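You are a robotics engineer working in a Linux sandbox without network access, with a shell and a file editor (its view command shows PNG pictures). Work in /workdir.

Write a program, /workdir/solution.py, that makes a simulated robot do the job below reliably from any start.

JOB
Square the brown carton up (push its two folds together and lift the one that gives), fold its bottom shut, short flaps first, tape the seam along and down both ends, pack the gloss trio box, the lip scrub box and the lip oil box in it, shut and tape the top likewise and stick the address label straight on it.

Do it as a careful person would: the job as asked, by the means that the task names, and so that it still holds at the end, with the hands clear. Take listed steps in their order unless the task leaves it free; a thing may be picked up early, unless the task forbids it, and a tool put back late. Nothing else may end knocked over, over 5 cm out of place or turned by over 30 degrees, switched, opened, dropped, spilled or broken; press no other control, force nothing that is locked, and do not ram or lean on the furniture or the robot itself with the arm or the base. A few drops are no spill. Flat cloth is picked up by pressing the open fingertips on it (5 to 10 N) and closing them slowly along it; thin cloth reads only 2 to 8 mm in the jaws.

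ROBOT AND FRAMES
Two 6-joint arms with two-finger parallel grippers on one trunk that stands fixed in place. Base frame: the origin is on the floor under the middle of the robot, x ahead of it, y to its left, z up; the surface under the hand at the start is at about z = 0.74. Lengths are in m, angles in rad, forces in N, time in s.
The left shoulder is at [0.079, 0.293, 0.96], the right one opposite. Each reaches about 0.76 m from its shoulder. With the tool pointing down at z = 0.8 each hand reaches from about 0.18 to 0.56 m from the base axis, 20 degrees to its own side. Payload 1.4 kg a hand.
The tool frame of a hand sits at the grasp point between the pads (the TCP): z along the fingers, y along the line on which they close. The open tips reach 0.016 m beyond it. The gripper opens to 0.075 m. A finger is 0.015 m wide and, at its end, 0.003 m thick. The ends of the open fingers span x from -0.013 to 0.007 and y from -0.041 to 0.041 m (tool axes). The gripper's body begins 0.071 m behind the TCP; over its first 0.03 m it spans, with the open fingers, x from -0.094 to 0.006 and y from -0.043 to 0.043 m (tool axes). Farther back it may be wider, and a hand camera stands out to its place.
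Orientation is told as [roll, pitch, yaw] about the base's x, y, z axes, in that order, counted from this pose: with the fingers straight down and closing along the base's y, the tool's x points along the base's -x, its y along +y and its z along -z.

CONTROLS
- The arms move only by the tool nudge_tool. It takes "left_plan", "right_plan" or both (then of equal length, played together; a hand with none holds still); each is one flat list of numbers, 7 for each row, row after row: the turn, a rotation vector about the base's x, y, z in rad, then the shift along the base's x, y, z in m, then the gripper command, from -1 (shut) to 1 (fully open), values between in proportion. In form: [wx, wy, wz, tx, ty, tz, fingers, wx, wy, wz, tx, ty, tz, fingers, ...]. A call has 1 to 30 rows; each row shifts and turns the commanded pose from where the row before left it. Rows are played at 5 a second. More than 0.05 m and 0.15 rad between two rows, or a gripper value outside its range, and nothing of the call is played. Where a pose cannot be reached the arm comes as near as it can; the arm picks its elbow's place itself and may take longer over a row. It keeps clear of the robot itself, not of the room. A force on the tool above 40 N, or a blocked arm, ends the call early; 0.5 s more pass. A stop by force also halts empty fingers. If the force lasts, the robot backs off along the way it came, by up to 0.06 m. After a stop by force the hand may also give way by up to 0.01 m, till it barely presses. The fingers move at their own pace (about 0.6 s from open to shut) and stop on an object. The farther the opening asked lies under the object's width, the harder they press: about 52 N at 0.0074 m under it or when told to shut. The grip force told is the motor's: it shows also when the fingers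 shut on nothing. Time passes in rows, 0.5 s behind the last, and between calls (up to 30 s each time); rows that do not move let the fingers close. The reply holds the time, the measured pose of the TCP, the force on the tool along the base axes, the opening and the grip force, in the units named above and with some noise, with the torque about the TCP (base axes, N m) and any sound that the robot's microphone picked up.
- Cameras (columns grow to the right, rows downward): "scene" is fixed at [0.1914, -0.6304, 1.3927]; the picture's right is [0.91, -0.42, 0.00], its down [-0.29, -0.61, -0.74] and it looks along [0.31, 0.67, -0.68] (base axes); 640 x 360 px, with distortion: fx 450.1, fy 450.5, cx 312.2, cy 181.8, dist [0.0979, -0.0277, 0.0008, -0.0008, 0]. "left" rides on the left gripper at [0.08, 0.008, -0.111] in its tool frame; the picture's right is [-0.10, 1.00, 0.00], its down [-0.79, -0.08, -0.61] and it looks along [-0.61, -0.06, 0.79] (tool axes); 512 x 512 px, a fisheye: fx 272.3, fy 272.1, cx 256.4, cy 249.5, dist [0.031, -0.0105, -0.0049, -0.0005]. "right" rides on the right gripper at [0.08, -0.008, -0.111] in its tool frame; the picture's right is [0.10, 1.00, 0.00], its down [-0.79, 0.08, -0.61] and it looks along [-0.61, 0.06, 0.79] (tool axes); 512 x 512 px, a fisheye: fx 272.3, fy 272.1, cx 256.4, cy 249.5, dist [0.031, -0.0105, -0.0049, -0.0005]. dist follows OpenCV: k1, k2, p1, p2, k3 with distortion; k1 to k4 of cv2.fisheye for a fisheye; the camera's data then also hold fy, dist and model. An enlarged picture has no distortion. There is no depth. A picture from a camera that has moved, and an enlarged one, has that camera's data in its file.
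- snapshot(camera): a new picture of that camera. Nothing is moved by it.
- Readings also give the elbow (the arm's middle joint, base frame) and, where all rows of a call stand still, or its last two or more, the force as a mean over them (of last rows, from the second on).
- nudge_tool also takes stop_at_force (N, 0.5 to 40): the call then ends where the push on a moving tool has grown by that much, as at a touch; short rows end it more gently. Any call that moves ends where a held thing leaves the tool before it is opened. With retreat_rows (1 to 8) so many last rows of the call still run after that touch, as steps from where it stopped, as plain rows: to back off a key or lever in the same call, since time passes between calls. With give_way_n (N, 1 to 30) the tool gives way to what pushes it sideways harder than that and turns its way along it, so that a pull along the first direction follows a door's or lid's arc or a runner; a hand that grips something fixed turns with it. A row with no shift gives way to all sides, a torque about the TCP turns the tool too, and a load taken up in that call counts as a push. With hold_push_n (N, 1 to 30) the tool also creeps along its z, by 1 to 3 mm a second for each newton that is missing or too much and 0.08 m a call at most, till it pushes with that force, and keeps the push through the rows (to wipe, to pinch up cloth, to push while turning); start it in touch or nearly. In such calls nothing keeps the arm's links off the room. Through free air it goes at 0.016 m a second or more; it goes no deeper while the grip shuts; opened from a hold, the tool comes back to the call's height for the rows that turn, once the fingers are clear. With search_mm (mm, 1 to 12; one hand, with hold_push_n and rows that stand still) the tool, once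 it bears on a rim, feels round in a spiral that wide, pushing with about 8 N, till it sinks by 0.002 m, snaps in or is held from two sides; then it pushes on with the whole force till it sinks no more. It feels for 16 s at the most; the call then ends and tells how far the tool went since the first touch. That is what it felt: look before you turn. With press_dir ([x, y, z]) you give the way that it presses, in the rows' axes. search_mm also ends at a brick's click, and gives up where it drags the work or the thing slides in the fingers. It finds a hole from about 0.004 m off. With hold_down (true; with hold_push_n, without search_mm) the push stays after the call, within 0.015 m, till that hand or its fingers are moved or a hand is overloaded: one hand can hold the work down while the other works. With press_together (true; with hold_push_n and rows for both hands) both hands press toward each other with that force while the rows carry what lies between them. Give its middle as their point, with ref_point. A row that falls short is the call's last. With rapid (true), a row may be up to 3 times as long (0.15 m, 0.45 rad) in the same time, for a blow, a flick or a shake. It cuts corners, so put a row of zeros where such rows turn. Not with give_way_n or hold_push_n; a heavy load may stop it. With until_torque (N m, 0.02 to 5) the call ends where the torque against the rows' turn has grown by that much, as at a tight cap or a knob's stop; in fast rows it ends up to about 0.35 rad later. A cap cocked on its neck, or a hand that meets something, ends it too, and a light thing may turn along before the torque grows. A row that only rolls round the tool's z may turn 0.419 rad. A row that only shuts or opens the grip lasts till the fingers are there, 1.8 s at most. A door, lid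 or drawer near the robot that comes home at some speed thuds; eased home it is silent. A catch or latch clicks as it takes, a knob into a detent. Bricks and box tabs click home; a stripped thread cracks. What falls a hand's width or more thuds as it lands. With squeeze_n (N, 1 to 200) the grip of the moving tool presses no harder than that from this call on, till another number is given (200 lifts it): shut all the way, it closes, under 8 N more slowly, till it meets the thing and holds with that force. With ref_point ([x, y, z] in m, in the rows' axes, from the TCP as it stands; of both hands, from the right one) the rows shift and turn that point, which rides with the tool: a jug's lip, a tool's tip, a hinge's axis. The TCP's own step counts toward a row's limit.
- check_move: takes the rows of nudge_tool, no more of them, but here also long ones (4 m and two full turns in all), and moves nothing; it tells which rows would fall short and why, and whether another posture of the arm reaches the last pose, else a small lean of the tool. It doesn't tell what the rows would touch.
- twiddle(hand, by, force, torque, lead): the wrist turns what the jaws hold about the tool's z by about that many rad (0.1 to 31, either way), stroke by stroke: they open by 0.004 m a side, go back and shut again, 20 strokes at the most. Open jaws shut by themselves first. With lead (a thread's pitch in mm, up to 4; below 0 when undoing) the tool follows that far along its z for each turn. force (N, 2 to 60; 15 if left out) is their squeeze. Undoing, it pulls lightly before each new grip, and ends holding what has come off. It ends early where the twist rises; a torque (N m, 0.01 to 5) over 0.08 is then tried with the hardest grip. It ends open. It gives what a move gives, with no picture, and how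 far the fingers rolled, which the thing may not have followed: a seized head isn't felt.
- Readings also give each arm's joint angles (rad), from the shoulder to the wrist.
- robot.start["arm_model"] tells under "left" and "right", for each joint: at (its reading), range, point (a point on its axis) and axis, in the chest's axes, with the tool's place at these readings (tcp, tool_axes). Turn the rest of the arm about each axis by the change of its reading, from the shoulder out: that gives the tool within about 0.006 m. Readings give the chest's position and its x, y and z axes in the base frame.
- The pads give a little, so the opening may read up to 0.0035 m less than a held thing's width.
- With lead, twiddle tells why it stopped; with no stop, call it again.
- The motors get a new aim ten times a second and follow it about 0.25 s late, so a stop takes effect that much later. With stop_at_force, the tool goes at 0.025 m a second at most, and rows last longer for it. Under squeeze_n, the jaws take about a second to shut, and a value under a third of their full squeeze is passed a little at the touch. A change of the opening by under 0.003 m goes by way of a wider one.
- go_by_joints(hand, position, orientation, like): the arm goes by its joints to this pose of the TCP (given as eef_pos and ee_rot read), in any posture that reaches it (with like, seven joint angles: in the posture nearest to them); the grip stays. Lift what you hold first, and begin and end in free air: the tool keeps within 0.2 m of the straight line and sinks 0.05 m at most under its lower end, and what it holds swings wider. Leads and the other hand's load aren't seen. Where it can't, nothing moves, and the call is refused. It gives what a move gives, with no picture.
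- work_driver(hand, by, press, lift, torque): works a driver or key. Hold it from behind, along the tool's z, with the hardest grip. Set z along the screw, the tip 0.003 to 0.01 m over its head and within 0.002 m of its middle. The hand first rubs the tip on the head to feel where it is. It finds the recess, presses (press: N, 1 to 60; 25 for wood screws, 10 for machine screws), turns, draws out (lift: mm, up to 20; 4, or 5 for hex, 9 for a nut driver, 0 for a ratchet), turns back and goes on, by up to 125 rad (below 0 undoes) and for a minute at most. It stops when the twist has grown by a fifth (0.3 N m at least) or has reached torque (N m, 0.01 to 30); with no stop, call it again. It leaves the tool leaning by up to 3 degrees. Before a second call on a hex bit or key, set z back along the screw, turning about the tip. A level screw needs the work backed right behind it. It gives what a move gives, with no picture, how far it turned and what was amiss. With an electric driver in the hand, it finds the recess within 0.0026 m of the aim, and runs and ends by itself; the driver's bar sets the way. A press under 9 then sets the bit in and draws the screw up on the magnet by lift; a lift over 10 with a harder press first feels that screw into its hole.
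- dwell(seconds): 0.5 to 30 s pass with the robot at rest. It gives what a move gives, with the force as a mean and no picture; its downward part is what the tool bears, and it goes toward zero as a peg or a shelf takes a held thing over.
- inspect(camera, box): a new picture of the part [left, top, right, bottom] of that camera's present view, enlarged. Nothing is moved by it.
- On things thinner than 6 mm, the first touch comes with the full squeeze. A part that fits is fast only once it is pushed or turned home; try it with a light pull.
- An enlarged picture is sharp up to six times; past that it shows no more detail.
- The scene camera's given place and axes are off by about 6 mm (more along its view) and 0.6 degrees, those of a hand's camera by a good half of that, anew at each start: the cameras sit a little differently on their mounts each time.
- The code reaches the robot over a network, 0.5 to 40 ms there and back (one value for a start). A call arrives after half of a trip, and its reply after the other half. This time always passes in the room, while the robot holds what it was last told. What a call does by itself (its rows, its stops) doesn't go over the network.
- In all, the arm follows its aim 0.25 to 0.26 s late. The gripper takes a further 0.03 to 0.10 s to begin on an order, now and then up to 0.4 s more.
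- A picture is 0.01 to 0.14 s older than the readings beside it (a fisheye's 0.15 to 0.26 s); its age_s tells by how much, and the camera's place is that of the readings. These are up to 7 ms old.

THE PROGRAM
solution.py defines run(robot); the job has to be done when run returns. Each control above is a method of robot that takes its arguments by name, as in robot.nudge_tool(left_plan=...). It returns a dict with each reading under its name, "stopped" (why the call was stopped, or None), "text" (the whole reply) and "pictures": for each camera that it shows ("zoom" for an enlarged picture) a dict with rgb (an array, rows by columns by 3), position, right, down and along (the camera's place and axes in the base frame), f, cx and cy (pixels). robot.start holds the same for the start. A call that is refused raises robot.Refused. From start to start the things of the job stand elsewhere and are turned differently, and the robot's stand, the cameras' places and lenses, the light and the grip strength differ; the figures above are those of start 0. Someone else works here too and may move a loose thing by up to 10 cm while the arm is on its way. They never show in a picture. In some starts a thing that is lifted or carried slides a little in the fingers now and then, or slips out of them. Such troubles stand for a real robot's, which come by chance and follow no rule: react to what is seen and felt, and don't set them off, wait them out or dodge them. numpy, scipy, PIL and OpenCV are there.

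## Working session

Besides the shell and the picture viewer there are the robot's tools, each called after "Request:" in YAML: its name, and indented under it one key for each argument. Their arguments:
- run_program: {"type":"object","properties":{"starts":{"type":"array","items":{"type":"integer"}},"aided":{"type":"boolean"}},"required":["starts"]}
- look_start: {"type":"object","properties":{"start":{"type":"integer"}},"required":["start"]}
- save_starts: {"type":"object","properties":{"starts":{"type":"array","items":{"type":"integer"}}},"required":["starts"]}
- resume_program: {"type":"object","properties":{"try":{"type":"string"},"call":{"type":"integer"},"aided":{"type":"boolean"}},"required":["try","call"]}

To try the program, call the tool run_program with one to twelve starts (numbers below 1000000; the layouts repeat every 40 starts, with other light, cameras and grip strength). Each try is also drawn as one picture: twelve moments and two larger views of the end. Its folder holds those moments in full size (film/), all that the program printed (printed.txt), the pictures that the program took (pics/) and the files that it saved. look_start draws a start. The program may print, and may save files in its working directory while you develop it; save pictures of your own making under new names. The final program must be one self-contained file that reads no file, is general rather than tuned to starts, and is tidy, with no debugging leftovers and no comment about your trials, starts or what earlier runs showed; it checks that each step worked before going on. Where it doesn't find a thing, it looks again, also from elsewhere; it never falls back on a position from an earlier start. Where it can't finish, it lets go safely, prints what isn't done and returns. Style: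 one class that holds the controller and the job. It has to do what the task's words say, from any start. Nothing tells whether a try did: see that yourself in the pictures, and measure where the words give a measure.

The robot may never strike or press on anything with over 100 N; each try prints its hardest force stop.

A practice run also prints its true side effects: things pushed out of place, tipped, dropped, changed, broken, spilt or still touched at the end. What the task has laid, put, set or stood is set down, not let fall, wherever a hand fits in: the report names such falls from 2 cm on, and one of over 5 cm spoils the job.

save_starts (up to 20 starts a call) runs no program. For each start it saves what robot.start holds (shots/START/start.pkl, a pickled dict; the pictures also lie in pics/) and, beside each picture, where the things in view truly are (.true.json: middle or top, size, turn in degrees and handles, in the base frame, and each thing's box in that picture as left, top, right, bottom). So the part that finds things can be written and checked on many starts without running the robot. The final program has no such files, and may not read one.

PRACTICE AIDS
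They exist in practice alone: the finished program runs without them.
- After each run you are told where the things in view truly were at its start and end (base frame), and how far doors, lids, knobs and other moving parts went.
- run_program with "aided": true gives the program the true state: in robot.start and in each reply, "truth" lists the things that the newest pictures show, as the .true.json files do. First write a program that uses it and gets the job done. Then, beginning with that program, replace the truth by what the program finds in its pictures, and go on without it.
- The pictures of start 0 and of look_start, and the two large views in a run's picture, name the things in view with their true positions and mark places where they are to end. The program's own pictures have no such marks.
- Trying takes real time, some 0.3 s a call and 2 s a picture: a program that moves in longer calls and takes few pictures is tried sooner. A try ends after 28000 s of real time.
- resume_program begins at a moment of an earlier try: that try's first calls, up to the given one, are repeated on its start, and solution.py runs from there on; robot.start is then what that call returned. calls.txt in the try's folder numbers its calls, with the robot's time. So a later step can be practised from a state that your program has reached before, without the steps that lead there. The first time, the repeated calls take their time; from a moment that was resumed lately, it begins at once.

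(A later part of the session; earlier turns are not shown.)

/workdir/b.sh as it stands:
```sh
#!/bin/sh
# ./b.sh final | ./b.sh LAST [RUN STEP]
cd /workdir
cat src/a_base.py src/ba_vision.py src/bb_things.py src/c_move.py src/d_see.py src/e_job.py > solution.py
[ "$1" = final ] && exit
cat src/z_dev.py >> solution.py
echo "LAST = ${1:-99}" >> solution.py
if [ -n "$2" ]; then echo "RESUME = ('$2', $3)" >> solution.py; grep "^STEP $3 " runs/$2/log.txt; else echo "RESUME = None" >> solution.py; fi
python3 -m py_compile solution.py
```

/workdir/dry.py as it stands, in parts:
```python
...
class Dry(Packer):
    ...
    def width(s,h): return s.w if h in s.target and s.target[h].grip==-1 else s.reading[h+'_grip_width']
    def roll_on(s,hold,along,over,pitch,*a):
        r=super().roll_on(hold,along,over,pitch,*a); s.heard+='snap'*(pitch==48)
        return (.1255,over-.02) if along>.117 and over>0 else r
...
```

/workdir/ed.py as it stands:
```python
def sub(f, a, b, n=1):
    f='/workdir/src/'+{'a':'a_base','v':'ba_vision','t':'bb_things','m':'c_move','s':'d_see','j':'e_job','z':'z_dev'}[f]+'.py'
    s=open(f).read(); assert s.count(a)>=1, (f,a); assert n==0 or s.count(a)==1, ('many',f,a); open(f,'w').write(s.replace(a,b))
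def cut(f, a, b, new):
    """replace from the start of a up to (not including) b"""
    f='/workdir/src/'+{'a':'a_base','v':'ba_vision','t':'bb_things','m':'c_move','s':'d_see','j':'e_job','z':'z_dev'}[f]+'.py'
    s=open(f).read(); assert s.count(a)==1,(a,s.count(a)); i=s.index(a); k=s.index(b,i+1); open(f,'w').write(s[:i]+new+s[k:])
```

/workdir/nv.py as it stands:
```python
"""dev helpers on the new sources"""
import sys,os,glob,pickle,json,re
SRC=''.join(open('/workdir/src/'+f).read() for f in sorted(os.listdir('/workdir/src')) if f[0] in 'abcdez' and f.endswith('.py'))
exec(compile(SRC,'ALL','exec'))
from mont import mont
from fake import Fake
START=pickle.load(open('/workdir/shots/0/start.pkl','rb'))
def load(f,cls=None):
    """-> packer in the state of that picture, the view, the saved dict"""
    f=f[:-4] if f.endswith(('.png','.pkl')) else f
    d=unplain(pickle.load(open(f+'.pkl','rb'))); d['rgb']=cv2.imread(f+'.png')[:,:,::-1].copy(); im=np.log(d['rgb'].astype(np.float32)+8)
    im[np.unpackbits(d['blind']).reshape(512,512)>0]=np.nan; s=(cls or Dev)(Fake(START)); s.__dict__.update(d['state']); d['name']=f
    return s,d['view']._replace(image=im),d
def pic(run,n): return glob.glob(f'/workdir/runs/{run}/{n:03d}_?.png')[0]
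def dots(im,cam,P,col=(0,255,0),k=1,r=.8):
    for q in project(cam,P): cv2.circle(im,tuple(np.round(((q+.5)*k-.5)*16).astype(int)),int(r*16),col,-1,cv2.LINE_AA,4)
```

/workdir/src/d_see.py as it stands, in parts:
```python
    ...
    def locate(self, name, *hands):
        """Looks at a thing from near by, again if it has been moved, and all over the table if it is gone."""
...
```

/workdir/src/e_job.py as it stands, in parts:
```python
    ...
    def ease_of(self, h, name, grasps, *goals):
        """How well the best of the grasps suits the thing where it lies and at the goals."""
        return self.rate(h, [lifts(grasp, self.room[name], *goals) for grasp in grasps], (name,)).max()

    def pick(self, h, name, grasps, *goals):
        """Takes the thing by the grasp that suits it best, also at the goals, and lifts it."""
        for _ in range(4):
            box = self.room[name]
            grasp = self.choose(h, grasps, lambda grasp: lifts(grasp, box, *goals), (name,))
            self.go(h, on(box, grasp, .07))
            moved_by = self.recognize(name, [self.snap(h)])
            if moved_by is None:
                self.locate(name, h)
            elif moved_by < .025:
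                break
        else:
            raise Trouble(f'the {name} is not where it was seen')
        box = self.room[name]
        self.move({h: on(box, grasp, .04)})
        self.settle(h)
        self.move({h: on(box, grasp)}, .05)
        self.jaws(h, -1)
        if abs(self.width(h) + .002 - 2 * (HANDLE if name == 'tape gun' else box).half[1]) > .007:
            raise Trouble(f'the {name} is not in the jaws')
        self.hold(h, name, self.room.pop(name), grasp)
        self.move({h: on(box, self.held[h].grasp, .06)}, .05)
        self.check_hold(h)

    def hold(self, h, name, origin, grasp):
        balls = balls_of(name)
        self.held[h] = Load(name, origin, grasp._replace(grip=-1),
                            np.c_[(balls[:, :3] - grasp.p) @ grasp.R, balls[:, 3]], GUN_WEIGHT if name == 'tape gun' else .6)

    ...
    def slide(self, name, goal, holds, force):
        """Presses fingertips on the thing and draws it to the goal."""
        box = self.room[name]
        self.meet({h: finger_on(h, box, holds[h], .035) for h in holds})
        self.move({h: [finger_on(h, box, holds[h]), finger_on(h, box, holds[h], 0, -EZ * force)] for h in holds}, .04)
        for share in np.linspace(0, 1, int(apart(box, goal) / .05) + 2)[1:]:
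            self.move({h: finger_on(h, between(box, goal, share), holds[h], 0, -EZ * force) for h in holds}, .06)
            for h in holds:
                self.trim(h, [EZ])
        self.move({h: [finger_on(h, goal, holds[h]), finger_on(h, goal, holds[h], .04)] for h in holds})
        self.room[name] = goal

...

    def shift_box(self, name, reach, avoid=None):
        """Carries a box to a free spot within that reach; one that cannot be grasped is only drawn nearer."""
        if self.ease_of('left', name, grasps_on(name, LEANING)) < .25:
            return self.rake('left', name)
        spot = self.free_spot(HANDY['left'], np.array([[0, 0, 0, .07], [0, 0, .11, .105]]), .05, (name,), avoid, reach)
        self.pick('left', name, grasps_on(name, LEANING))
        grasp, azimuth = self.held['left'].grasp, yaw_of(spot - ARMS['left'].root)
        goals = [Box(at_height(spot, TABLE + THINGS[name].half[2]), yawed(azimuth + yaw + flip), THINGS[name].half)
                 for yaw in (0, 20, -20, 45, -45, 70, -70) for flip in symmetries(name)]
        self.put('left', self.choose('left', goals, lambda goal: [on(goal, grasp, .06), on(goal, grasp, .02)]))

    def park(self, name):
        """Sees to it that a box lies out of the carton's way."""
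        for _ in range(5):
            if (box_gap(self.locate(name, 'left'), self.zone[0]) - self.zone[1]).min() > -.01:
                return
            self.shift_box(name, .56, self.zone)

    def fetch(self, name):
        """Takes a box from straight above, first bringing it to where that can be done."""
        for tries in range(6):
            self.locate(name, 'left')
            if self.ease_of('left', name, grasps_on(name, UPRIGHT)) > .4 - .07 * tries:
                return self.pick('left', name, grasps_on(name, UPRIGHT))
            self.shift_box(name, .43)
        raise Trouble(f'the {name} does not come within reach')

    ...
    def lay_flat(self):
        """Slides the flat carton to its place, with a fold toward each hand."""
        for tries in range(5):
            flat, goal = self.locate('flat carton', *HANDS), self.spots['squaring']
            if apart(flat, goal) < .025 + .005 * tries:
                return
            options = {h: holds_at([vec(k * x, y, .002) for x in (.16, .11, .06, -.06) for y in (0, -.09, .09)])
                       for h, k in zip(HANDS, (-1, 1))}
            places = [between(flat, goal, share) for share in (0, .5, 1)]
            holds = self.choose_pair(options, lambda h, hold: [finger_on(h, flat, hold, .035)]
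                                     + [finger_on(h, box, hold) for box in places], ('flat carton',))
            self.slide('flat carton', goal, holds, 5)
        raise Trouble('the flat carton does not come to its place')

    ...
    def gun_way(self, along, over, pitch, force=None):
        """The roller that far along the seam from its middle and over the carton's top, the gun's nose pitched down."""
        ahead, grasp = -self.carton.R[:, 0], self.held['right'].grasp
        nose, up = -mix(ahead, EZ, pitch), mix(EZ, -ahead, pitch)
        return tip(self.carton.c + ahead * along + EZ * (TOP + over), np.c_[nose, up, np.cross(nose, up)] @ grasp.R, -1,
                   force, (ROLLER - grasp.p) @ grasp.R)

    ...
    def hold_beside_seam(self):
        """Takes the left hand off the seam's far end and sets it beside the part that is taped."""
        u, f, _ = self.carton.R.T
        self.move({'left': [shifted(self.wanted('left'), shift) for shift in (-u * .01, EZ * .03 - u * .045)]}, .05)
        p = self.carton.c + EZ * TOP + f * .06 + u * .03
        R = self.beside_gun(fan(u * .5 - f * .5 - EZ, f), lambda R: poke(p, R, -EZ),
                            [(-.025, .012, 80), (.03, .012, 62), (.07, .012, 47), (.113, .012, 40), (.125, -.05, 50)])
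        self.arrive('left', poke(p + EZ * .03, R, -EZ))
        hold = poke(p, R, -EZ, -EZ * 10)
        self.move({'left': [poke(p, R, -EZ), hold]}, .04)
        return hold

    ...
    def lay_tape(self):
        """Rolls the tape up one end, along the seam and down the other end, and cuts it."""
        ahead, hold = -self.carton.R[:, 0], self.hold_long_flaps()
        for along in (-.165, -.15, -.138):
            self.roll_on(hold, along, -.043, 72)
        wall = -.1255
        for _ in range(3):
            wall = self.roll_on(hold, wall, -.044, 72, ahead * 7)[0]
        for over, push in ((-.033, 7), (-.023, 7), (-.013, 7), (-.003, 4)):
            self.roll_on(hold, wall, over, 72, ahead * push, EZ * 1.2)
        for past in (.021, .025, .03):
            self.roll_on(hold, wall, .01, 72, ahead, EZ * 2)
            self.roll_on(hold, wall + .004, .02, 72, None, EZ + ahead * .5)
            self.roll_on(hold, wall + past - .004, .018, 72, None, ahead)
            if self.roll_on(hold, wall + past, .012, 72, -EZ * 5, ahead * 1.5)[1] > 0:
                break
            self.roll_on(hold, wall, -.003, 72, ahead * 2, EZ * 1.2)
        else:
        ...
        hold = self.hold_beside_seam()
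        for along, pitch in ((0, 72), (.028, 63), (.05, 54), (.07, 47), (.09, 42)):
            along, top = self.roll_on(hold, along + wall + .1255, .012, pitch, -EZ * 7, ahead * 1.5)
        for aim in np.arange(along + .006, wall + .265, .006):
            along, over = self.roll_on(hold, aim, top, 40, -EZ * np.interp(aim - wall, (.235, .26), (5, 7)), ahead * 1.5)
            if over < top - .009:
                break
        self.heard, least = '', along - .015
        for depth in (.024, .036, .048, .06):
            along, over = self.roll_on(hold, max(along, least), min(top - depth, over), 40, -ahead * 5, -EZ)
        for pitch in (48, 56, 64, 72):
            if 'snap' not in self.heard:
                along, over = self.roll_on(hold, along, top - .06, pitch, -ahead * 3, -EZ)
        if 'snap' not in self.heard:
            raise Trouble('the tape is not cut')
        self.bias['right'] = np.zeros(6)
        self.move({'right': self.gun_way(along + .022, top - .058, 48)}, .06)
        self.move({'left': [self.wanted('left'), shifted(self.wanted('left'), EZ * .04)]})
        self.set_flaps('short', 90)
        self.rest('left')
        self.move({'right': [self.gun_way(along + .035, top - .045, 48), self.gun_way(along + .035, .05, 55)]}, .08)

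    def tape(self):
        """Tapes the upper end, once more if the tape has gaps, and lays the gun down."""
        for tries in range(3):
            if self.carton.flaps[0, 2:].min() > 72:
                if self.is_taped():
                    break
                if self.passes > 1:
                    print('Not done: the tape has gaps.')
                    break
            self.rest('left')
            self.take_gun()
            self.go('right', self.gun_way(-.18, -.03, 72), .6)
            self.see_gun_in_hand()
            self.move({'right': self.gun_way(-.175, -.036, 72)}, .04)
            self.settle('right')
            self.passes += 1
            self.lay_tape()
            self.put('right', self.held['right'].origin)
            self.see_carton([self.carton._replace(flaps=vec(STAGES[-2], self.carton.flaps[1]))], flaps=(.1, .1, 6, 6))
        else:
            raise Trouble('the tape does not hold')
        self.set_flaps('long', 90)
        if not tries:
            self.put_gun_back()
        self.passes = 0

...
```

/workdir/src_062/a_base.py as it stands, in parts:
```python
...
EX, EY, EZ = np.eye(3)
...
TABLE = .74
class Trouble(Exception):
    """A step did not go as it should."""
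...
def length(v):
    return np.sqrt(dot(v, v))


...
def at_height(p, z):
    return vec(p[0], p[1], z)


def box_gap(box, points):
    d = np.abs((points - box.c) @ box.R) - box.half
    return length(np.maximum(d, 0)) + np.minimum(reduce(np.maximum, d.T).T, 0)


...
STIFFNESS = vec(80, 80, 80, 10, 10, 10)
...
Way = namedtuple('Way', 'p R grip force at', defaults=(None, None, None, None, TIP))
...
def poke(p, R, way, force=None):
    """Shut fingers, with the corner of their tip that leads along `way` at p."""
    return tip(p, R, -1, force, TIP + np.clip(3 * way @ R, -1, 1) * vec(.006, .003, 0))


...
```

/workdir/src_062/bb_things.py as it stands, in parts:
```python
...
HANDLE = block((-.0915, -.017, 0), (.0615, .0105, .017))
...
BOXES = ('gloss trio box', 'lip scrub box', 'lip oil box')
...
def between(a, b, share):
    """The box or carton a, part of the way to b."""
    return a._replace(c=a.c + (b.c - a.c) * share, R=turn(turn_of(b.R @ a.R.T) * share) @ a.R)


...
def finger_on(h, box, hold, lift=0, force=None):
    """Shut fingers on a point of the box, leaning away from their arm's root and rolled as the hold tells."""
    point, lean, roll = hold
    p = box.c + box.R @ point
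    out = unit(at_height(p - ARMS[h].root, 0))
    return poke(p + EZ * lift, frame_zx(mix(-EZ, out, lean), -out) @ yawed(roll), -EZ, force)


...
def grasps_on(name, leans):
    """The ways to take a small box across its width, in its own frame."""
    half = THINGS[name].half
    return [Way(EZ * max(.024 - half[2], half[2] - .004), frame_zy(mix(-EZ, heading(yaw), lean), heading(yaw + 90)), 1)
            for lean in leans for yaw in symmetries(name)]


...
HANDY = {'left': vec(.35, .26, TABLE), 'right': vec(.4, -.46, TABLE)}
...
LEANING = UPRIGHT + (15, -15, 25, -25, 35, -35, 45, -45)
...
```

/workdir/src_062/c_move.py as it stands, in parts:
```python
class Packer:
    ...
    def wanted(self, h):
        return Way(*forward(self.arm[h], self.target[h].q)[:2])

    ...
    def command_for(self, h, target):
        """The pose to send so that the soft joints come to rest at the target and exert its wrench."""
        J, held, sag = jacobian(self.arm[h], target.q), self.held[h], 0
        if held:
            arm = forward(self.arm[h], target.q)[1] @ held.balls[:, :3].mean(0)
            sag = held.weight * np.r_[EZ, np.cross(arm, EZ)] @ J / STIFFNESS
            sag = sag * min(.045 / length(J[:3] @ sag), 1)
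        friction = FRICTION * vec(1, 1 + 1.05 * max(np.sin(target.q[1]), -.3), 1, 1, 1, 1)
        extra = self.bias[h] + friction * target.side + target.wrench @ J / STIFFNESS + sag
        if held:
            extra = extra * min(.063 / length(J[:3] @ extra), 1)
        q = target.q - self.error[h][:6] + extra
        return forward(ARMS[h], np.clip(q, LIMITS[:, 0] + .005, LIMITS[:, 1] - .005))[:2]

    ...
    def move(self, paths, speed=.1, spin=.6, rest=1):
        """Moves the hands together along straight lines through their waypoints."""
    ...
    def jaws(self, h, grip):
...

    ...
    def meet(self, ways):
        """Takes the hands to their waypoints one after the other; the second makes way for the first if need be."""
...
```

View /workdir/v/m.png

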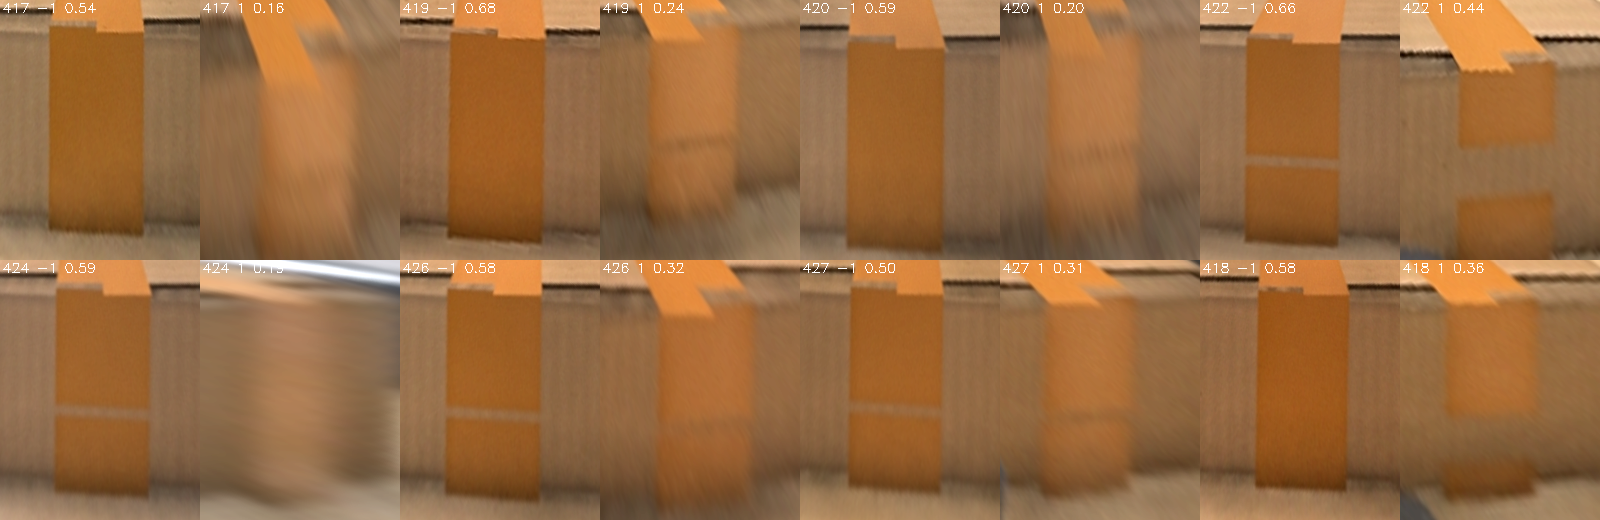

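```bash
cd /workdir && python3 - <<'E'
from ed import *
# rake depth
sub('j',"""        box = self.room[name]
        self.meet({h: finger_on(h, box, holds[h], .035) for h in holds})
        self.move({h: [finger_on(h, box, holds[h]), finger_on(h, box, holds[h], 0, -EZ * force)] for h in holds}, .04)
""","""        box, press = self.room[name], (-.006, -EZ * force)
        self.meet({h: finger_on(h, box, holds[h], .035) for h in holds})
        self.move({h: [finger_on(h, box, holds[h]), finger_on(h, box, holds[h], *press)] for h in holds}, .04)
""")
sub('j',"finger_on(h, between(box, goal, share), holds[h], 0, -EZ * force)","finger_on(h, between(box, goal, share), holds[h], *press)")
# pick
sub('j',"""        if abs(self.width(h) + .002 - 2 * (HANDLE if name == 'tape gun' else box).half[1]) > .007:
            raise Trouble(f'the {name} is not in the jaws')
""","""        width, due = self.width(h) + .002, 2 * (HANDLE if name == 'tape gun' else box).half[1]
        if not .7 * due < width < due + .007:
            if name in BOXES and abs(width - 2 * box.half[2]) < .005:
                self.topple(h)
            raise Trouble(f'the {name} is not in the jaws')
""")
sub('j',"""    def hold(self, h, name, origin, grasp):
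""","""    def topple(self, h):
        \"\"\"Tips a box that stands on its narrow side between the jaws back on to its broad one.\"\"\"
        p, R = self.wanted(h)[:2]
        p, side = at_height(p, TABLE + .054), R[:, 1] * np.sign(R[:, 1] @ (HANDY[h] - p))
        self.jaws(h, 1)
        self.move({h: [Way(p + shift, R) for shift in (0, side * .055, side * .055 + EZ * .04)]}, .04)

    def hold(self, h, name, origin, grasp):
""")
sub('j',"""    def shift_box(self, name, reach, avoid=None):
        \"\"\"Carries a box to a free spot within that reach; one that cannot be grasped is only drawn nearer.\"\"\"
        if self.ease_of('left', name, grasps_on(name, LEANING)) < .25:
""","""    def shift_box(self, name, tries, reach, avoid=None):
        \"\"\"Carries a box to a free spot within that reach; one that is hard to grasp is only drawn nearer.\"\"\"
        if self.ease_of('left', name, grasps_on(name, LEANING)) < max(.55 - .1 * tries, .25):
""")
sub('j',"""        for _ in range(5):
            if (box_gap(self.locate(name, 'left'), self.zone[0]) - self.zone[1]).min() > -.01:
                return
            self.shift_box(name, .56, self.zone)
""","""        for tries in range(5):
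            if (box_gap(self.locate(name, 'left'), self.zone[0]) - self.zone[1]).min() > -.01:
                return
            self.shift_box(name, tries, .56, self.zone)
""")
sub('j',"self.shift_box(name, .43)","self.shift_box(name, tries, .43)")
# taping
sub('m',"""        extra = self.bias[h] + friction * target.side + target.wrench @ J / STIFFNESS + sag
        if held:
            extra = extra * min(.063 / length(J[:3] @ extra), 1)
""","""        extra = self.bias[h] + friction * target.side + target.wrench @ J / STIFFNESS + sag
        if held:
            extra = extra * min((.063 + .003 * length(target.wrench[:2])) / length(J[:3] @ extra), 1)
""")
sub('j',"""            self.roll_on(hold, along, -.043, 72)
        wall = -.1255
        for _ in range(3):
            wall = self.roll_on(hold, wall, -.044, 72, ahead * 7)[0]
        for over, push in ((-.033, 7), (-.023, 7), (-.013, 7), (-.003, 4)):
""","""            self.roll_on(hold, along, -.05, 72)
        wall = self.roll_on(hold, -.1255, -.052, 72, ahead * 7)[0]
        wall = self.roll_on(hold, wall, -.054, 72, ahead * 9)[0]
        for over, push in ((-.044, 9), (-.034, 9), (-.024, 8), (-.013, 7), (-.003, 4)):
""")
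sub('j',"hold = poke(p, R, -EZ, -EZ * 10)","hold = poke(p, R, -EZ, -EZ * 14)")
sub('j',"""        for depth in (.024, .036, .048, .06):
            along, over = self.roll_on(hold, max(along, least), min(top - depth, over), 40, -ahead * 5, -EZ)
""","""        for depth, push in ((.024, 5), (.036, 6), (.048, 7), (.058, 7), (.066, 7)):
            along, over = self.roll_on(hold, max(along, least), min(top - depth, over), 40, -ahead * push, -EZ)
""")
sub('j',"along, top - .06, pitch, -ahead * 3, -EZ)","along, top - .065, pitch, -ahead * 3, -EZ)")
sub('j',"self.gun_way(along + .022, top - .058, 48)","self.gun_way(along + .022, top - .062, 48)")
sub('j',"self.gun_way(-.175, -.036, 72)","self.gun_way(-.175, -.042, 72)")
E
./b.sh 99; cat dr.sh; cat dry.py 2>/dev/null | head -60
```

```text
#!/bin/sh
# two dry runs in parallel: dr.sh "1 3" "6 9"
export OMP_NUM_THREADS=1; cd /workdir
timeout 560 python3 dry.py $1 > v/d1.txt 2>&1 &
timeout 560 python3 dry.py $2 > v/d2.txt 2>&1; wait; cat v/d1.txt v/d2.txt | cut -c1-190
"""dry run without physics: python3 dry.py layouts... ; env FIRST/LAST"""
from nv import *
ROOMS=pickle.load(open('/workdir/v/rooms.pkl','rb'))
class Dry(Packer):
    def survey(s):
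        d=unplain(ROOMS[s.n]); s.room.update(d['room']); s.table_top=d['table_top']; s.mount=d['mount']
        if 'tape gun' not in s.room: s.room['tape gun']=Box(vec(.05,-.53,.769),yawed(-40),THINGS['tape gun'].half)
        s.rest('right'); s.rest('left'); s.gun_home=s.locate('tape gun','right'); s.rest('right'); s.locate('label feeder','left')
    def command_for(s,h,t): return forward(s.arm[h],t.q)[:2]
    def trim(s,*a,**k): pass
    def reconcile(s,h,k): pass
    def check_label(s,place): s.look("right",corners(place),(0,40))
    def lag(s,h,at=TIP): return super().lag(h,at)-(s.target[h].wrench[:3]*.001 if sys._getframe(1).f_code.co_name=='squeeze' else 0)
    def see_gun_in_hand(s): pass
    def snap(s,h): return View(h,s.joints(h),s.mount[h],None)
    def tints_at(s,view,points,solids=()): return points*np.nan
    def recognize(s,name,views): return 0
    def see_packed(s,name):
        c,R,_,_=s.carton; s.look('left',(c+square_grid(20,.005)*(1,.7,0)@R.T)[::8,::8].reshape(-1,3),(0,25)); s.k=getattr(s,'k',0)+('scrub' in name); return R[:,0]*.008*(s.k==1 and 'scrub' in name)
    def see_carton(s,*a,**k):
        points=np.vstack([corners(box) for box in panels(s.carton).values()])
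        for h in HANDS: s.look(h,points,(25,65),['carton'])
    def pick(s,h,name,grasps,*g): s.w=2*(HANDLE if name=='tape gun' else THINGS[name]).half[1]; print('   pick',name,I(s.room[name].c[:2]*1e3),I(yaw_of(s.room[name].R[:,0]))) if V else 0; super().pick(h,name,grasps,*g)
    def put(s,h,goal): print('    put',I(goal.c[:2]*1e3),I(yaw_of(goal.R[:,0]))) if V else 0; super().put(h,goal)
    def slide(s,name,goal,holds,force):
        box=s.room[name]; P=np.array([corners(between(box,goal,t)) for t in np.linspace(0,1,12)]); P=np.linspace(P[:,:,None],P[:,None],9)
        gaps={n:round(box_gap(b,P).min()*1e3) for n,b in s.room.items() if n not in(name,'table')}
        print('   slide',name,I(box.c[:2]*1e3),I(yaw_of(box.R[:,0])),'->',I(goal.c[:2]*1e3),[I(x[0][:2]*100)+f'/{x[1]}/{x[2]}' for x in holds.values()],{n:g for n,g in gaps.items() if g<12}); super().slide(name,goal,holds,force)
    def width(s,h): return s.w if h in s.target and s.target[h].grip==-1 else s.reading[h+'_grip_width']
    def roll_on(s,hold,along,over,pitch,*a):
        r=super().roll_on(hold,along,over,pitch,*a); s.heard+='snap'*(pitch==48)
        return (.1255,over-.02) if along>.117 and over>0 else r
    def choose(s,h,options,path_of,ignore=(),room=.015):
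        sc=s.rate(h,[path_of(o) for o in options],ignore,room).max()
        if sc<.35: print('      choose',caller(),round(sc,2),s.why(h,[path_of(o) for o in options],ignore,room))
        return super().choose(h,options,path_of,ignore,room)
    def choose_pair(s,options,path_of,ignore=(),room=.015):
        sc,r=super().rate_pair(options,path_of,ignore,room)
        if sc<-.1: print('      PAIR',caller(),round(sc,2),*[s.why(h,[path_of(h,o) for o in options[h]],ignore+('arm',),room) for h in HANDS])
        r=super().choose_pair(options,path_of,ignore,room); P={h:[path_of(h,r[h])] for h in HANDS}
        sc=[s.rate(h,P[h],ignore+('arm',),room)[0] for h in HANDS]; g=ball_gap(*[s.balls(h,s.postures(h,P[h])[0][0],P[h][0][0].grip) for h in HANDS]).min()
        if min(sc)<.35 or g<.008: print('      pair',caller(),I(vec(*sc)*100),'gap',round(g*1e3))
        return r
    def why(s,h,paths,ignore,room):
        sc=s.rate(h,paths,ignore,room); i=sc.argmax(); q,m=s.postures(h,[paths[i]]); q=q[0]; C,r=s.balls(h,q,paths[0][0].grip); r[FINGER_ENDS]=-1
        g={n:round(float((box_gap(b,C)-r).min())*1e3) for n,b in s.room.items() if not n.startswith(ignore)}
        if 'arm' not in ignore: g['arm']=round(1e3*ball_gap((C,r),s.balls(OTHER[h])).min()-10)
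        L=np.minimum(q-LIMITS[:,0],LIMITS[:,1]-q); k=np.unravel_index(L.argmin(),L.shape)
        return f"[{h[0]} {sc[i]:.2f} m{m.min()/DEG:.0f} j{k[1]+1}@{k[0]} {({n:v for n,v in g.items() if v<6})}]"
    def rate_pair(s,*a):
        r=super().rate_pair(*a)
        if caller().startswith('roll'): s.rolls=getattr(s,'rolls',[])+[r]
        return r
    def roll(s,*a):
        s.rolls=[]
        try: super().roll(*a)
        finally:
            r=max(s.rolls,key=lambda r:r[0])
            if r[0]<.25 or len(s.rolls)>3: print('      roll',round(r[0],2),len(s.rolls),*r[1].values())
    def play(s,targets):
```

```bash
cd /workdir && cp -r src src_063 && (nohup ./dr.sh "6 3 13" "9 15 1" > v/dry_out.txt 2>&1 &)
```

```text
(no output)
```

Request:
run_program:
  starts: [429,430,431,432,433,434,435,436,437,438,439,403]
  aided: true

```text
start 429: the program ran to its end; ended at 1737 s after 788 calls; force stops 0; side effects: none; picture: runs/063_start429/film.png
truly, at the start (base frame, m): gloss trio box middle [0.344, 0.13, 0.753], turned -101.0 degrees; brown carton inside top [0.474, -0.137, 0.823], turned -93.0 degrees; lip scrub box middle [0.457, 0.387, 0.76], turned 86.0 degrees; lip oil box middle [0.34, 0.336, 0.756], turned 109.0 degrees; address label middle [0.534, 0.217, 0.815], turned -85.0 degrees; brown carton left bottom flap middle [0.432, -0.105, 0.748], turned to 0.0 degrees (shut 90.0, open 0.0); brown carton front bottom flap middle [0.427, -0.135, 0.742], turned to 0.0 degrees (shut 90.0, open 0.0); label feeder middle [0.56, 0.219, 0.777], turned -85.0 degrees; brown carton back bottom flap middle [0.418, -0.294, 0.751], turned to 0.0 degrees (shut 90.0, open 0.0); brown carton left wall middle [0.52, -0.11, 0.748], turned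 to 2.0 degrees (shut 90.0, open 0.0); brown carton back wall middle [0.509, -0.299, 0.751], turned to 178.0 degrees (shut 90.0, open 0.0); brown carton left top flap middle [0.607, -0.115, 0.748], turned to 0.0 degrees (shut 90.0, open 0.0); brown carton front top flap middle [0.609, -0.145, 0.742], turned to 0.0 degrees (shut 90.0, open 0.0)
truly, at the end (base frame, m): brown carton middle [0.387, -0.121, 0.792], turned 150.0 degrees; address label middle [0.439, -0.015, 0.845], turned -119.0 degrees; red tape gun middle [0.441, -0.558, 0.769], turned -3.0 degrees; brown carton right top flap middle [0.363, -0.011, 0.838], turned to 92.0 degrees (shut 90.0, open 0.0); brown carton right wall middle [0.327, 0.007, 0.792], turned to 87.7 degrees (shut 90.0, open 0.0); label feeder middle [0.56, 0.219, 0.777], turned -85.0 degrees; brown carton back top flap middle [0.442, -0.011, 0.843], turned to 90.3 degrees (shut 90.0, open 0.0); brown carton back wall middle [0.462, 0.025, 0.792], turned to 92.3 degrees (shut 90.0, open 0.0); brown carton front top flap middle [0.407, -0.085, 0.843], turned to 90.2 degrees (shut 90.0, open 0.0); brown carton left top flap middle [0.485, -0.085, 0.839], turned to 90.5 degrees (shut 90.0, open 0.0); brown carton back bottom flap middle [0.442, -0.011, 0.742], turned to 90.0 degrees (shut 90.0, open 0.0); brown carton front bottom flap middle [0.407, -0.085, 0.742], turned to 90.0 degrees (shut 90.0, open 0.0); brown carton left wall middle [0.522, -0.103, 0.792], turned to 87.7 degrees (shut 90.0, open 0.0)
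truly, parts that move: brown carton left bottom flap turns from 90 (shut) to 0 (open) degrees: 0 at the start, 0 to 156.6 on the way, 89.7 at the end; brown carton front bottom flap turns from 90 (shut) to 0 (open) degrees: 0 at the start, -1.6 to 90.5 on the way, 90 at the end; brown carton back bottom flap turns from 90 (shut) to 0 (open) degrees: 0 at the start, -3.7 to 90.4 on the way, 90 at the end; brown carton left wall turns from 90 (shut) to 0 (open) degrees: 2 at the start, 2 to 135 on the way, 87.7 at the end; brown carton back wall turns from 90 (shut) to 0 (open) degrees: 178 at the start, 45 to 178 on the way, 92.3 at the end; brown carton left top flap turns from 90 (shut) to 0 (open) degrees: 0 at the start, 0 to 149.3 on the way, 90.5 at the end; brown carton front top flap turns from 90 (shut) to 0 (open) degrees: 0 at the start, -30.8 to 90.4 on the way, 90.2 at the end; brown carton back top flap turns from 90 (shut) to 0 (open) degrees: 0 at the start, -28.3 to 90.4 on the way, 90.3 at the end

start 430: the program ran to its end; ended at 1673 s after 745 calls; force stops 0; side effects: none; picture: runs/063_start430/film.png
truly, at the start (base frame, m): brown carton middle [0.418, -0.188, 0.742], turned -62.0 degrees; gloss trio box middle [0.414, 0.02, 0.753], turned -67.0 degrees; brown carton inside top [0.379, -0.209, 0.823], turned -62.0 degrees; lip scrub box middle [0.445, 0.242, 0.76], turned 128.0 degrees; lip oil box middle [0.533, 0.224, 0.756], turned -94.0 degrees; address label middle [0.636, 0.12, 0.815], turned -107.0 degrees; brown carton left bottom flap middle [0.327, -0.203, 0.748], turned to 0.0 degrees (shut 90.0, open 0.0); brown carton front bottom flap middle [0.338, -0.231, 0.742], turned to 0.0 degrees (shut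 90.0, open 0.0); brown carton left wall middle [0.404, -0.161, 0.748], turned to 2.0 degrees (shut 90.0, open 0.0); brown carton back bottom flap middle [0.414, -0.372, 0.751], turned to 0.0 degrees (shut 90.0, open 0.0); brown carton left top flap middle [0.48, -0.12, 0.748], turned to 0.0 degrees (shut 90.0, open 0.0); brown carton front top flap middle [0.498, -0.144, 0.742], turned to 0.0 degrees (shut 90.0, open 0.0); brown carton back wall middle [0.494, -0.328, 0.751], turned to 178.0 degrees (shut 90.0, open 0.0); brown carton right bottom flap middle [0.432, -0.397, 0.745], turned to -0.0 degrees (shut 90.0, open 0.0); brown carton right wall middle [0.509, -0.355, 0.745], turned to 2.0 degrees (shut 90.0, open 0.0); brown carton back top flap middle [0.574, -0.285, 0.751], turned to 0.0 degrees (shut 90.0, open 0.0)
truly, at the end (base frame, m): brown carton middle [0.369, -0.119, 0.792], turned 148.0 degrees; address label middle [0.424, -0.022, 0.845], turned -122.0 degrees; brown carton right wall middle [0.318, 0.011, 0.792], turned to 89.7 degrees (shut 90.0, open 0.0); brown carton back top flap middle [0.434, -0.015, 0.843], turned to 90.3 degrees (shut 90.0, open 0.0); brown carton back wall middle [0.456, 0.02, 0.792], turned to 90.3 degrees (shut 90.0, open 0.0); red tape gun middle [0.531, -0.557, 0.769], turned 26.0 degrees; brown carton front top flap middle [0.39, -0.084, 0.843], turned to 90.2 degrees (shut 90.0, open 0.0); brown carton left top flap middle [0.472, -0.088, 0.839], turned to 90.0 degrees (shut 90.0, open 0.0); brown carton left wall middle [0.507, -0.109, 0.792], turned to 89.7 degrees (shut 90.0, open 0.0); brown carton front bottom flap middle [0.39, -0.084, 0.742], turned to 90.0 degrees (shut 90.0, open 0.0)
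truly, parts that move: brown carton left bottom flap turns from 90 (shut) to 0 (open) degrees: 0 at the start, 0 to 154.5 on the way, 89.7 at the end; brown carton front bottom flap turns from 90 (shut) to 0 (open) degrees: 0 at the start, -1.4 to 90.5 on the way, 90 at the end; brown carton left wall turns from 90 (shut) to 0 (open) degrees: 2 at the start, 2 to 135 on the way, 89.7 at the end; brown carton back bottom flap turns from 90 (shut) to 0 (open) degrees: 0 at the start, -3.6 to 90.4 on the way, 90 at the end; brown carton left top flap turns from 90 (shut) to 0 (open) degrees: 0 at the start, 0 to 136.9 on the way, 90 at the end; brown carton front top flap turns from 90 (shut) to 0 (open) degrees: 0 at the start, -30.1 to 90.5 on the way, 90.2 at the end; brown carton back wall turns from 90 (shut) to 0 (open) degrees: 178 at the start, 45 to 178 on the way, 90.3 at the end; brown carton right bottom flap turns from 90 (shut) to 0 (open) degrees: -0 at the start, -0 to 152 on the way, 89.7 at the end
Trying to tape the top: the tape gun is held up.

start 431: the program ran to its end; ended at 1598 s after 709 calls; force stops 0; side effects: none; picture: runs/063_start431/film.png
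truly, at the start (base frame, m): brown carton middle [0.409, -0.167, 0.742], turned -83.0 degrees; gloss trio box middle [0.48, 0.262, 0.753], turned 107.0 degrees; brown carton inside top [0.365, -0.173, 0.823], turned -83.0 degrees; lip scrub box middle [0.401, 0.046, 0.76], turned 87.0 degrees; lip oil box middle [0.303, 0.109, 0.756], turned 90.0 degrees; address label middle [0.631, 0.152, 0.815], turned -58.0 degrees; brown carton left bottom flap middle [0.319, -0.148, 0.748], turned to 0.0 degrees (shut 90.0, open 0.0); brown carton front bottom flap middle [0.318, -0.179, 0.742], turned to 0.0 degrees (shut 90.0, open 0.0); brown carton left wall middle [0.405, -0.138, 0.748], turned to 2.0 degrees (shut 90.0, open 0.0); brown carton left top flap middle [0.492, -0.127, 0.748], turned to 0.0 degrees (shut 90.0, open 0.0); brown carton front top flap middle [0.5, -0.156, 0.742], turned to 0.0 degrees (shut 90.0, open 0.0); brown carton back bottom flap middle [0.338, -0.337, 0.751], turned to 0.0 degrees (shut 90.0, open 0.0); brown carton back wall middle [0.429, -0.326, 0.751], turned to 178.0 degrees (shut 90.0, open 0.0); brown carton right bottom flap middle [0.346, -0.367, 0.745], turned to -0.0 degrees (shut 90.0, open 0.0); brown carton right wall middle [0.433, -0.356, 0.745], turned to 2.0 degrees (shut 90.0, open 0.0); brown carton back top flap middle [0.52, -0.315, 0.751], turned to 0.0 degrees (shut 90.0, open 0.0)
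truly, at the end (base frame, m): brown carton middle [0.377, -0.198, 0.792], turned 148.0 degrees; address label middle [0.432, -0.095, 0.845], turned -122.0 degrees; brown carton front top flap middle [0.399, -0.163, 0.843], turned to 90.2 degrees (shut 90.0, open 0.0); red tape gun middle [0.483, -0.498, 0.769], turned 10.0 degrees; brown carton left top flap middle [0.479, -0.166, 0.839], turned to 90.9 degrees (shut 90.0, open 0.0); brown carton right top flap middle [0.359, -0.089, 0.838], turned to 91.0 degrees (shut 90.0, open 0.0); brown carton left wall middle [0.514, -0.186, 0.792], turned to 88.5 degrees (shut 90.0, open 0.0); brown carton back top flap middle [0.439, -0.091, 0.843], turned to 90.3 degrees (shut 90.0, open 0.0); brown carton right wall middle [0.324, -0.068, 0.792], turned to 88.5 degrees (shut 90.0, open 0.0); brown carton back wall middle [0.461, -0.057, 0.792], turned to 91.5 degrees (shut 90.0, open 0.0); label feeder middle [0.653, 0.166, 0.777], turned -58.0 degrees
truly, parts that move: brown carton left bottom flap turns from 90 (shut) to 0 (open) degrees: 0 at the start, 0 to 155 on the way, 89.7 at the end; brown carton front bottom flap turns from 90 (shut) to 0 (open) degrees: 0 at the start, -1.5 to 90.5 on the way, 90 at the end; brown carton left wall turns from 90 (shut) to 0 (open) degrees: 2 at the start, 2 to 135 on the way, 88.5 at the end; brown carton left top flap turns from 90 (shut) to 0 (open) degrees: 0 at the start, -0.4 to 150 on the way, 90.9 at the end; brown carton front top flap turns from 90 (shut) to 0 (open) degrees: 0 at the start, -34.1 to 90.4 on the way, 90.2 at the end; brown carton back bottom flap turns from 90 (shut) to 0 (open) degrees: 0 at the start, -2.8 to 90.4 on the way, 90 at the end; brown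 carton back wall turns from 90 (shut) to 0 (open) degrees: 178 at the start, 45 to 178 on the way, 91.5 at the end; brown carton right bottom flap turns from 90 (shut) to 0 (open) degrees: -0 at the start, -0 to 154.6 on the way, 89.7 at the end

start 432: the program ran to its end; ended at 678 s after 410 calls; force stops 0; side effects: none; picture: runs/063_start432/film.png
truly, at the start (base frame, m): brown carton middle [0.426, -0.178, 0.742], turned -88.0 degrees; gloss trio box middle [0.364, 0.21, 0.753], turned -72.0 degrees; brown carton inside top [0.381, -0.18, 0.823], turned -88.0 degrees; lip scrub box middle [0.316, 0.036, 0.76], turned 121.0 degrees; lip oil box middle [0.49, 0.013, 0.756], turned -89.0 degrees; address label middle [0.592, 0.149, 0.815], turned -108.0 degrees; brown carton left bottom flap middle [0.338, -0.151, 0.748], turned to 0.0 degrees (shut 90.0, open 0.0); brown carton front bottom flap middle [0.335, -0.181, 0.742], turned to 0.0 degrees (shut 90.0, open 0.0); brown carton left wall middle [0.425, -0.148, 0.748], turned to 2.0 degrees (shut 90.0, open 0.0); brown carton left top flap middle [0.512, -0.145, 0.748], turned to 0.0 degrees (shut 90.0, open 0.0); brown carton front top flap middle [0.517, -0.175, 0.742], turned to 0.0 degrees (shut 90.0, open 0.0); brown carton back bottom flap middle [0.34, -0.341, 0.751], turned to 0.0 degrees (shut 90.0, open 0.0); brown carton back wall middle [0.431, -0.338, 0.751], turned to 178.0 degrees (shut 90.0, open 0.0); brown carton right bottom flap middle [0.345, -0.371, 0.745], turned to -0.0 degrees (shut 90.0, open 0.0); brown carton right wall middle [0.432, -0.368, 0.745], turned to 2.0 degrees (shut 90.0, open 0.0); brown carton back top flap middle [0.522, -0.335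, 0.751], turned to 0.0 degrees (shut 90.0, open 0.0)
truly, at the end (base frame, m): brown carton middle [0.426, -0.178, 0.742], turned -88.0 degrees; gloss trio box middle [0.362, 0.234, 0.753], turned -13.0 degrees; brown carton inside top [0.381, -0.18, 0.823], turned -88.0 degrees; lip scrub box middle [0.317, 0.323, 0.76], turned -177.0 degrees; lip oil box middle [0.49, 0.013, 0.756], turned -89.0 degrees; address label middle [0.592, 0.149, 0.815], turned -108.0 degrees; brown carton back bottom flap middle [0.34, -0.341, 0.751], turned to 0.0 degrees (shut 90.0, open 0.0); brown carton right bottom flap middle [0.345, -0.371, 0.745], turned to -0.0 degrees (shut 90.0, open 0.0); brown carton back wall middle [0.431, -0.338, 0.751], turned to 178.0 degrees (shut 90.0, open 0.0); brown carton right wall middle [0.432, -0.368, 0.745], turned to 2.0 degrees (shut 90.0, open 0.0); red tape gun middle [0.468, -0.551, 0.769], turned 23.0 degrees; brown carton right top flap middle [0.52, -0.365, 0.745], turned to -0.0 degrees (shut 90.0, open 0.0); brown carton back top flap middle [0.522, -0.335, 0.751], turned to 0.0 degrees (shut 90.0, open 0.0); brown carton front bottom flap middle [0.335, -0.181, 0.742], turned to 0.0 degrees (shut 90.0, open 0.0); brown carton left bottom flap middle [0.338, -0.151, 0.748], turned to 0.0 degrees (shut 90.0, open 0.0); brown carton left wall middle [0.425, -0.148, 0.748], turned to 2.0 degrees (shut 90.0, open 0.0)
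truly, parts that move: brown carton left bottom flap turns from 90 (shut) to 0 (open) degrees: 0 at the start, 0 to 0 on the way, 0 at the end; brown carton front bottom flap turns from 90 (shut) to 0 (open) degrees: 0 at the start, 0 to 0 on the way, 0 at the end; brown carton left wall turns from 90 (shut) to 0 (open) degrees: 2 at the start, 2 to 2 on the way, 2 at the end; brown carton left top flap turns from 90 (shut) to 0 (open) degrees: 0 at the start, 0 to 0 on the way, 0 at the end; brown carton front top flap turns from 90 (shut) to 0 (open) degrees: 0 at the start, 0 to 0 on the way, 0 at the end; brown carton back bottom flap turns from 90 (shut) to 0 (open) degrees: 0 at the start, 0 to 0 on the way, 0 at the end; brown carton back wall turns from 90 (shut) to 0 (open) degrees: 178 at the start, 178 to 178 on the way, 178 at the end; brown carton right bottom flap turns from 90 (shut) to 0 (open) degrees: -0 at the start, -0 to -0 on the way, -0 at the end
Trying to make room: the lip oil box is not where it was seen.
Trying to make room: the lip oil box is not where it was seen.
Trying to make room: the lip oil box is not where it was seen.
Trying to make room: the lip oil box is not where it was seen.
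Trying to make room: the lip oil box is not where it was seen.
Trying to make room: the lip oil box is not where it was seen.
Trying to make room: the lip oil box is not where it was seen.
Not done: make room; square the carton up; stand the carton bottom up; fold the bottom's short flaps; fold the bottom's long flaps; tape the bottom; turn the carton over; pack the gloss trio box; pack the lip scrub box; pack the lip oil box; fold the top's short flaps; fold the top's long flaps; tape the top; put the tape gun back; stick the label on

start 433: the program ran to its end; ended at 1678 s after 762 calls; force stops 1, the hardest at 40 N; side effects: none; picture: runs/063_start433/film.png
truly, at the start (base frame, m): brown carton middle [0.534, -0.156, 0.742], turned -69.0 degrees; gloss trio box middle [0.424, 0.049, 0.753], turned 123.0 degrees; brown carton inside top [0.492, -0.172, 0.823], turned -69.0 degrees; lip scrub box middle [0.362, 0.174, 0.76], turned -118.0 degrees; lip oil box middle [0.485, 0.178, 0.756], turned -77.0 degrees; address label middle [0.644, 0.182, 0.815], turned -90.0 degrees; brown carton left bottom flap middle [0.441, -0.16, 0.748], turned to 0.0 degrees (shut 90.0, open 0.0); brown carton front bottom flap middle [0.449, -0.189, 0.742], turned to 0.0 degrees (shut 90.0, open 0.0); brown carton left wall middle [0.523, -0.128, 0.748], turned to 2.0 degrees (shut 90.0, open 0.0); brown carton back bottom flap middle [0.507, -0.338, 0.751], turned to 0.0 degrees (shut 90.0, open 0.0); brown carton left top flap middle [0.604, -0.096, 0.748], turned to 0.0 degrees (shut 90.0, open 0.0); brown carton front top flap middle [0.619, -0.122, 0.742], turned to 0.0 degrees (shut 90.0, open 0.0); brown carton right bottom flap middle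 [0.522, -0.365, 0.745], turned to -0.0 degrees (shut 90.0, open 0.0); brown carton back wall middle [0.592, -0.305, 0.751], turned to 178.0 degrees (shut 90.0, open 0.0); label feeder middle [0.67, 0.182, 0.777], turned -90.0 degrees; brown carton right wall middle [0.603, -0.333, 0.745], turned to 2.0 degrees (shut 90.0, open 0.0)
truly, at the end (base frame, m): brown carton middle [0.369, -0.125, 0.792], turned 149.0 degrees; address label middle [0.423, -0.03, 0.845], turned -122.0 degrees; brown carton right top flap middle [0.351, -0.018, 0.837], turned to 92.6 degrees (shut 90.0, open 0.0); brown carton right wall middle [0.316, 0.003, 0.792], turned to 89.8 degrees (shut 90.0, open 0.0); brown carton back top flap middle [0.433, -0.02, 0.843], turned to 89.7 degrees (shut 90.0, open 0.0); brown carton back wall middle [0.454, 0.015, 0.792], turned to 90.2 degrees (shut 90.0, open 0.0); brown carton front top flap middle [0.39, -0.091, 0.843], turned to 90.1 degrees (shut 90.0, open 0.0); red tape gun middle [0.529, -0.563, 0.769], turned 22.0 degrees; brown carton left top flap middle [0.472, -0.092, 0.839], turned to 89.8 degrees (shut 90.0, open 0.0); brown carton left wall middle [0.507, -0.113, 0.792], turned to 89.8 degrees (shut 90.0, open 0.0); brown carton front bottom flap middle [0.39, -0.091, 0.742], turned to 90.0 degrees (shut 90.0, open 0.0); label feeder middle [0.67, 0.182, 0.777], turned -90.0 degrees
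truly, parts that move: brown carton left bottom flap turns from 90 (shut) to 0 (open) degrees: 0 at the start, 0 to 153.1 on the way, 89.7 at the end; brown carton front bottom flap turns from 90 (shut) to 0 (open) degrees: 0 at the start, -1.5 to 90.5 on the way, 90 at the end; brown carton left wall turns from 90 (shut) to 0 (open) degrees: 2 at the start, 2 to 135 on the way, 89.8 at the end; brown carton back bottom flap turns from 90 (shut) to 0 (open) degrees: 0 at the start, -4.4 to 90.4 on the way, 90 at the end; brown carton left top flap turns from 90 (shut) to 0 (open) degrees: 0 at the start, -0.1 to 136.9 on the way, 89.8 at the end; brown carton front top flap turns from 90 (shut) to 0 (open) degrees: 0 at the start, -30.5 to 90.4 on the way, 90.1 at the end; brown carton right bottom flap turns from 90 (shut) to 0 (open) degrees: -0 at the start, -0 to 156 on the way, 89.7 at the end; brown carton back wall turns from 90 (shut) to 0 (open) degrees: 178 at the start, 45 to 178 on the way, 90.2 at the end
Trying to put the tape gun back: a move was stopped (stopped in row 1 (right hand): the force on the tool passed its limit at 40 N (the readings are from after the stop); the commanded pose is now the measured one).

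start 434: the program ran to its end; ended at 1689 s after 754 calls; force stops 0; side effects: none; picture: runs/063_start434/film.png
truly, at the start (base frame, m): brown carton middle [0.445, -0.053, 0.742], turned -90.0 degrees; gloss trio box middle [0.377, 0.188, 0.753], turned 161.0 degrees; brown carton inside top [0.401, -0.053, 0.823], turned -90.0 degrees; lip scrub box middle [0.642, 0.059, 0.76], turned 134.0 degrees; lip oil box middle [0.588, 0.35, 0.756], turned -52.0 degrees; address label middle [0.578, 0.212, 0.815], turned -90.0 degrees; brown carton front bottom flap middle [0.354, -0.054, 0.742], turned to 0.0 degrees (shut 90.0, open 0.0); brown carton left bottom flap middle [0.358, -0.023, 0.748], turned to 0.0 degrees (shut 90.0, open 0.0); brown carton back bottom flap middle [0.355, -0.213, 0.751], turned to 0.0 degrees (shut 90.0, open 0.0); brown carton left wall middle [0.445, -0.023, 0.748], turned to 2.0 degrees (shut 90.0, open 0.0); brown carton right bottom flap middle [0.359, -0.244, 0.745], turned to -0.0 degrees (shut 90.0, open 0.0); label feeder middle [0.604, 0.212, 0.777], turned -90.0 degrees; brown carton back wall middle [0.446, -0.213, 0.751], turned to 178.0 degrees (shut 90.0, open 0.0); brown carton right wall middle [0.447, -0.243, 0.745], turned to 2.0 degrees (shut 90.0, open 0.0); brown carton left top flap middle [0.532, -0.022, 0.748], turned to 0.0 degrees (shut 90.0, open 0.0); brown carton front top flap middle [0.537, -0.052, 0.742], turned to 0.0 degrees (shut 90.0, open 0.0)
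truly, at the end (base frame, m): brown carton middle [0.385, -0.111, 0.792], turned 149.0 degrees; address label middle [0.443, -0.009, 0.845], turned -120.0 degrees; red tape gun middle [0.489, -0.459, 0.769], turned -13.0 degrees; brown carton right top flap middle [0.364, -0.001, 0.839], turned to 90.0 degrees (shut 90.0, open 0.0); brown carton right wall middle [0.328, 0.018, 0.792], turned to 87.6 degrees (shut 90.0, open 0.0); brown carton back top flap middle [0.442, -0.002, 0.843], turned to 90.3 degrees (shut 90.0, open 0.0); brown carton back wall middle [0.463, 0.033, 0.792], turned to 92.4 degrees (shut 90.0, open 0.0); label feeder middle [0.604, 0.212, 0.777], turned -90.0 degrees; brown carton front top flap middle [0.406, -0.076, 0.843], turned to 90.2 degrees (shut 90.0, open 0.0); brown carton left top flap middle [0.484, -0.077, 0.839], turned to 90.0 degrees (shut 90.0, open 0.0); brown carton left wall middle [0.52, -0.097, 0.792], turned to 87.6 degrees (shut 90.0, open 0.0); brown carton front bottom flap middle [0.406, -0.076, 0.742], turned to 90.0 degrees (shut 90.0, open 0.0)
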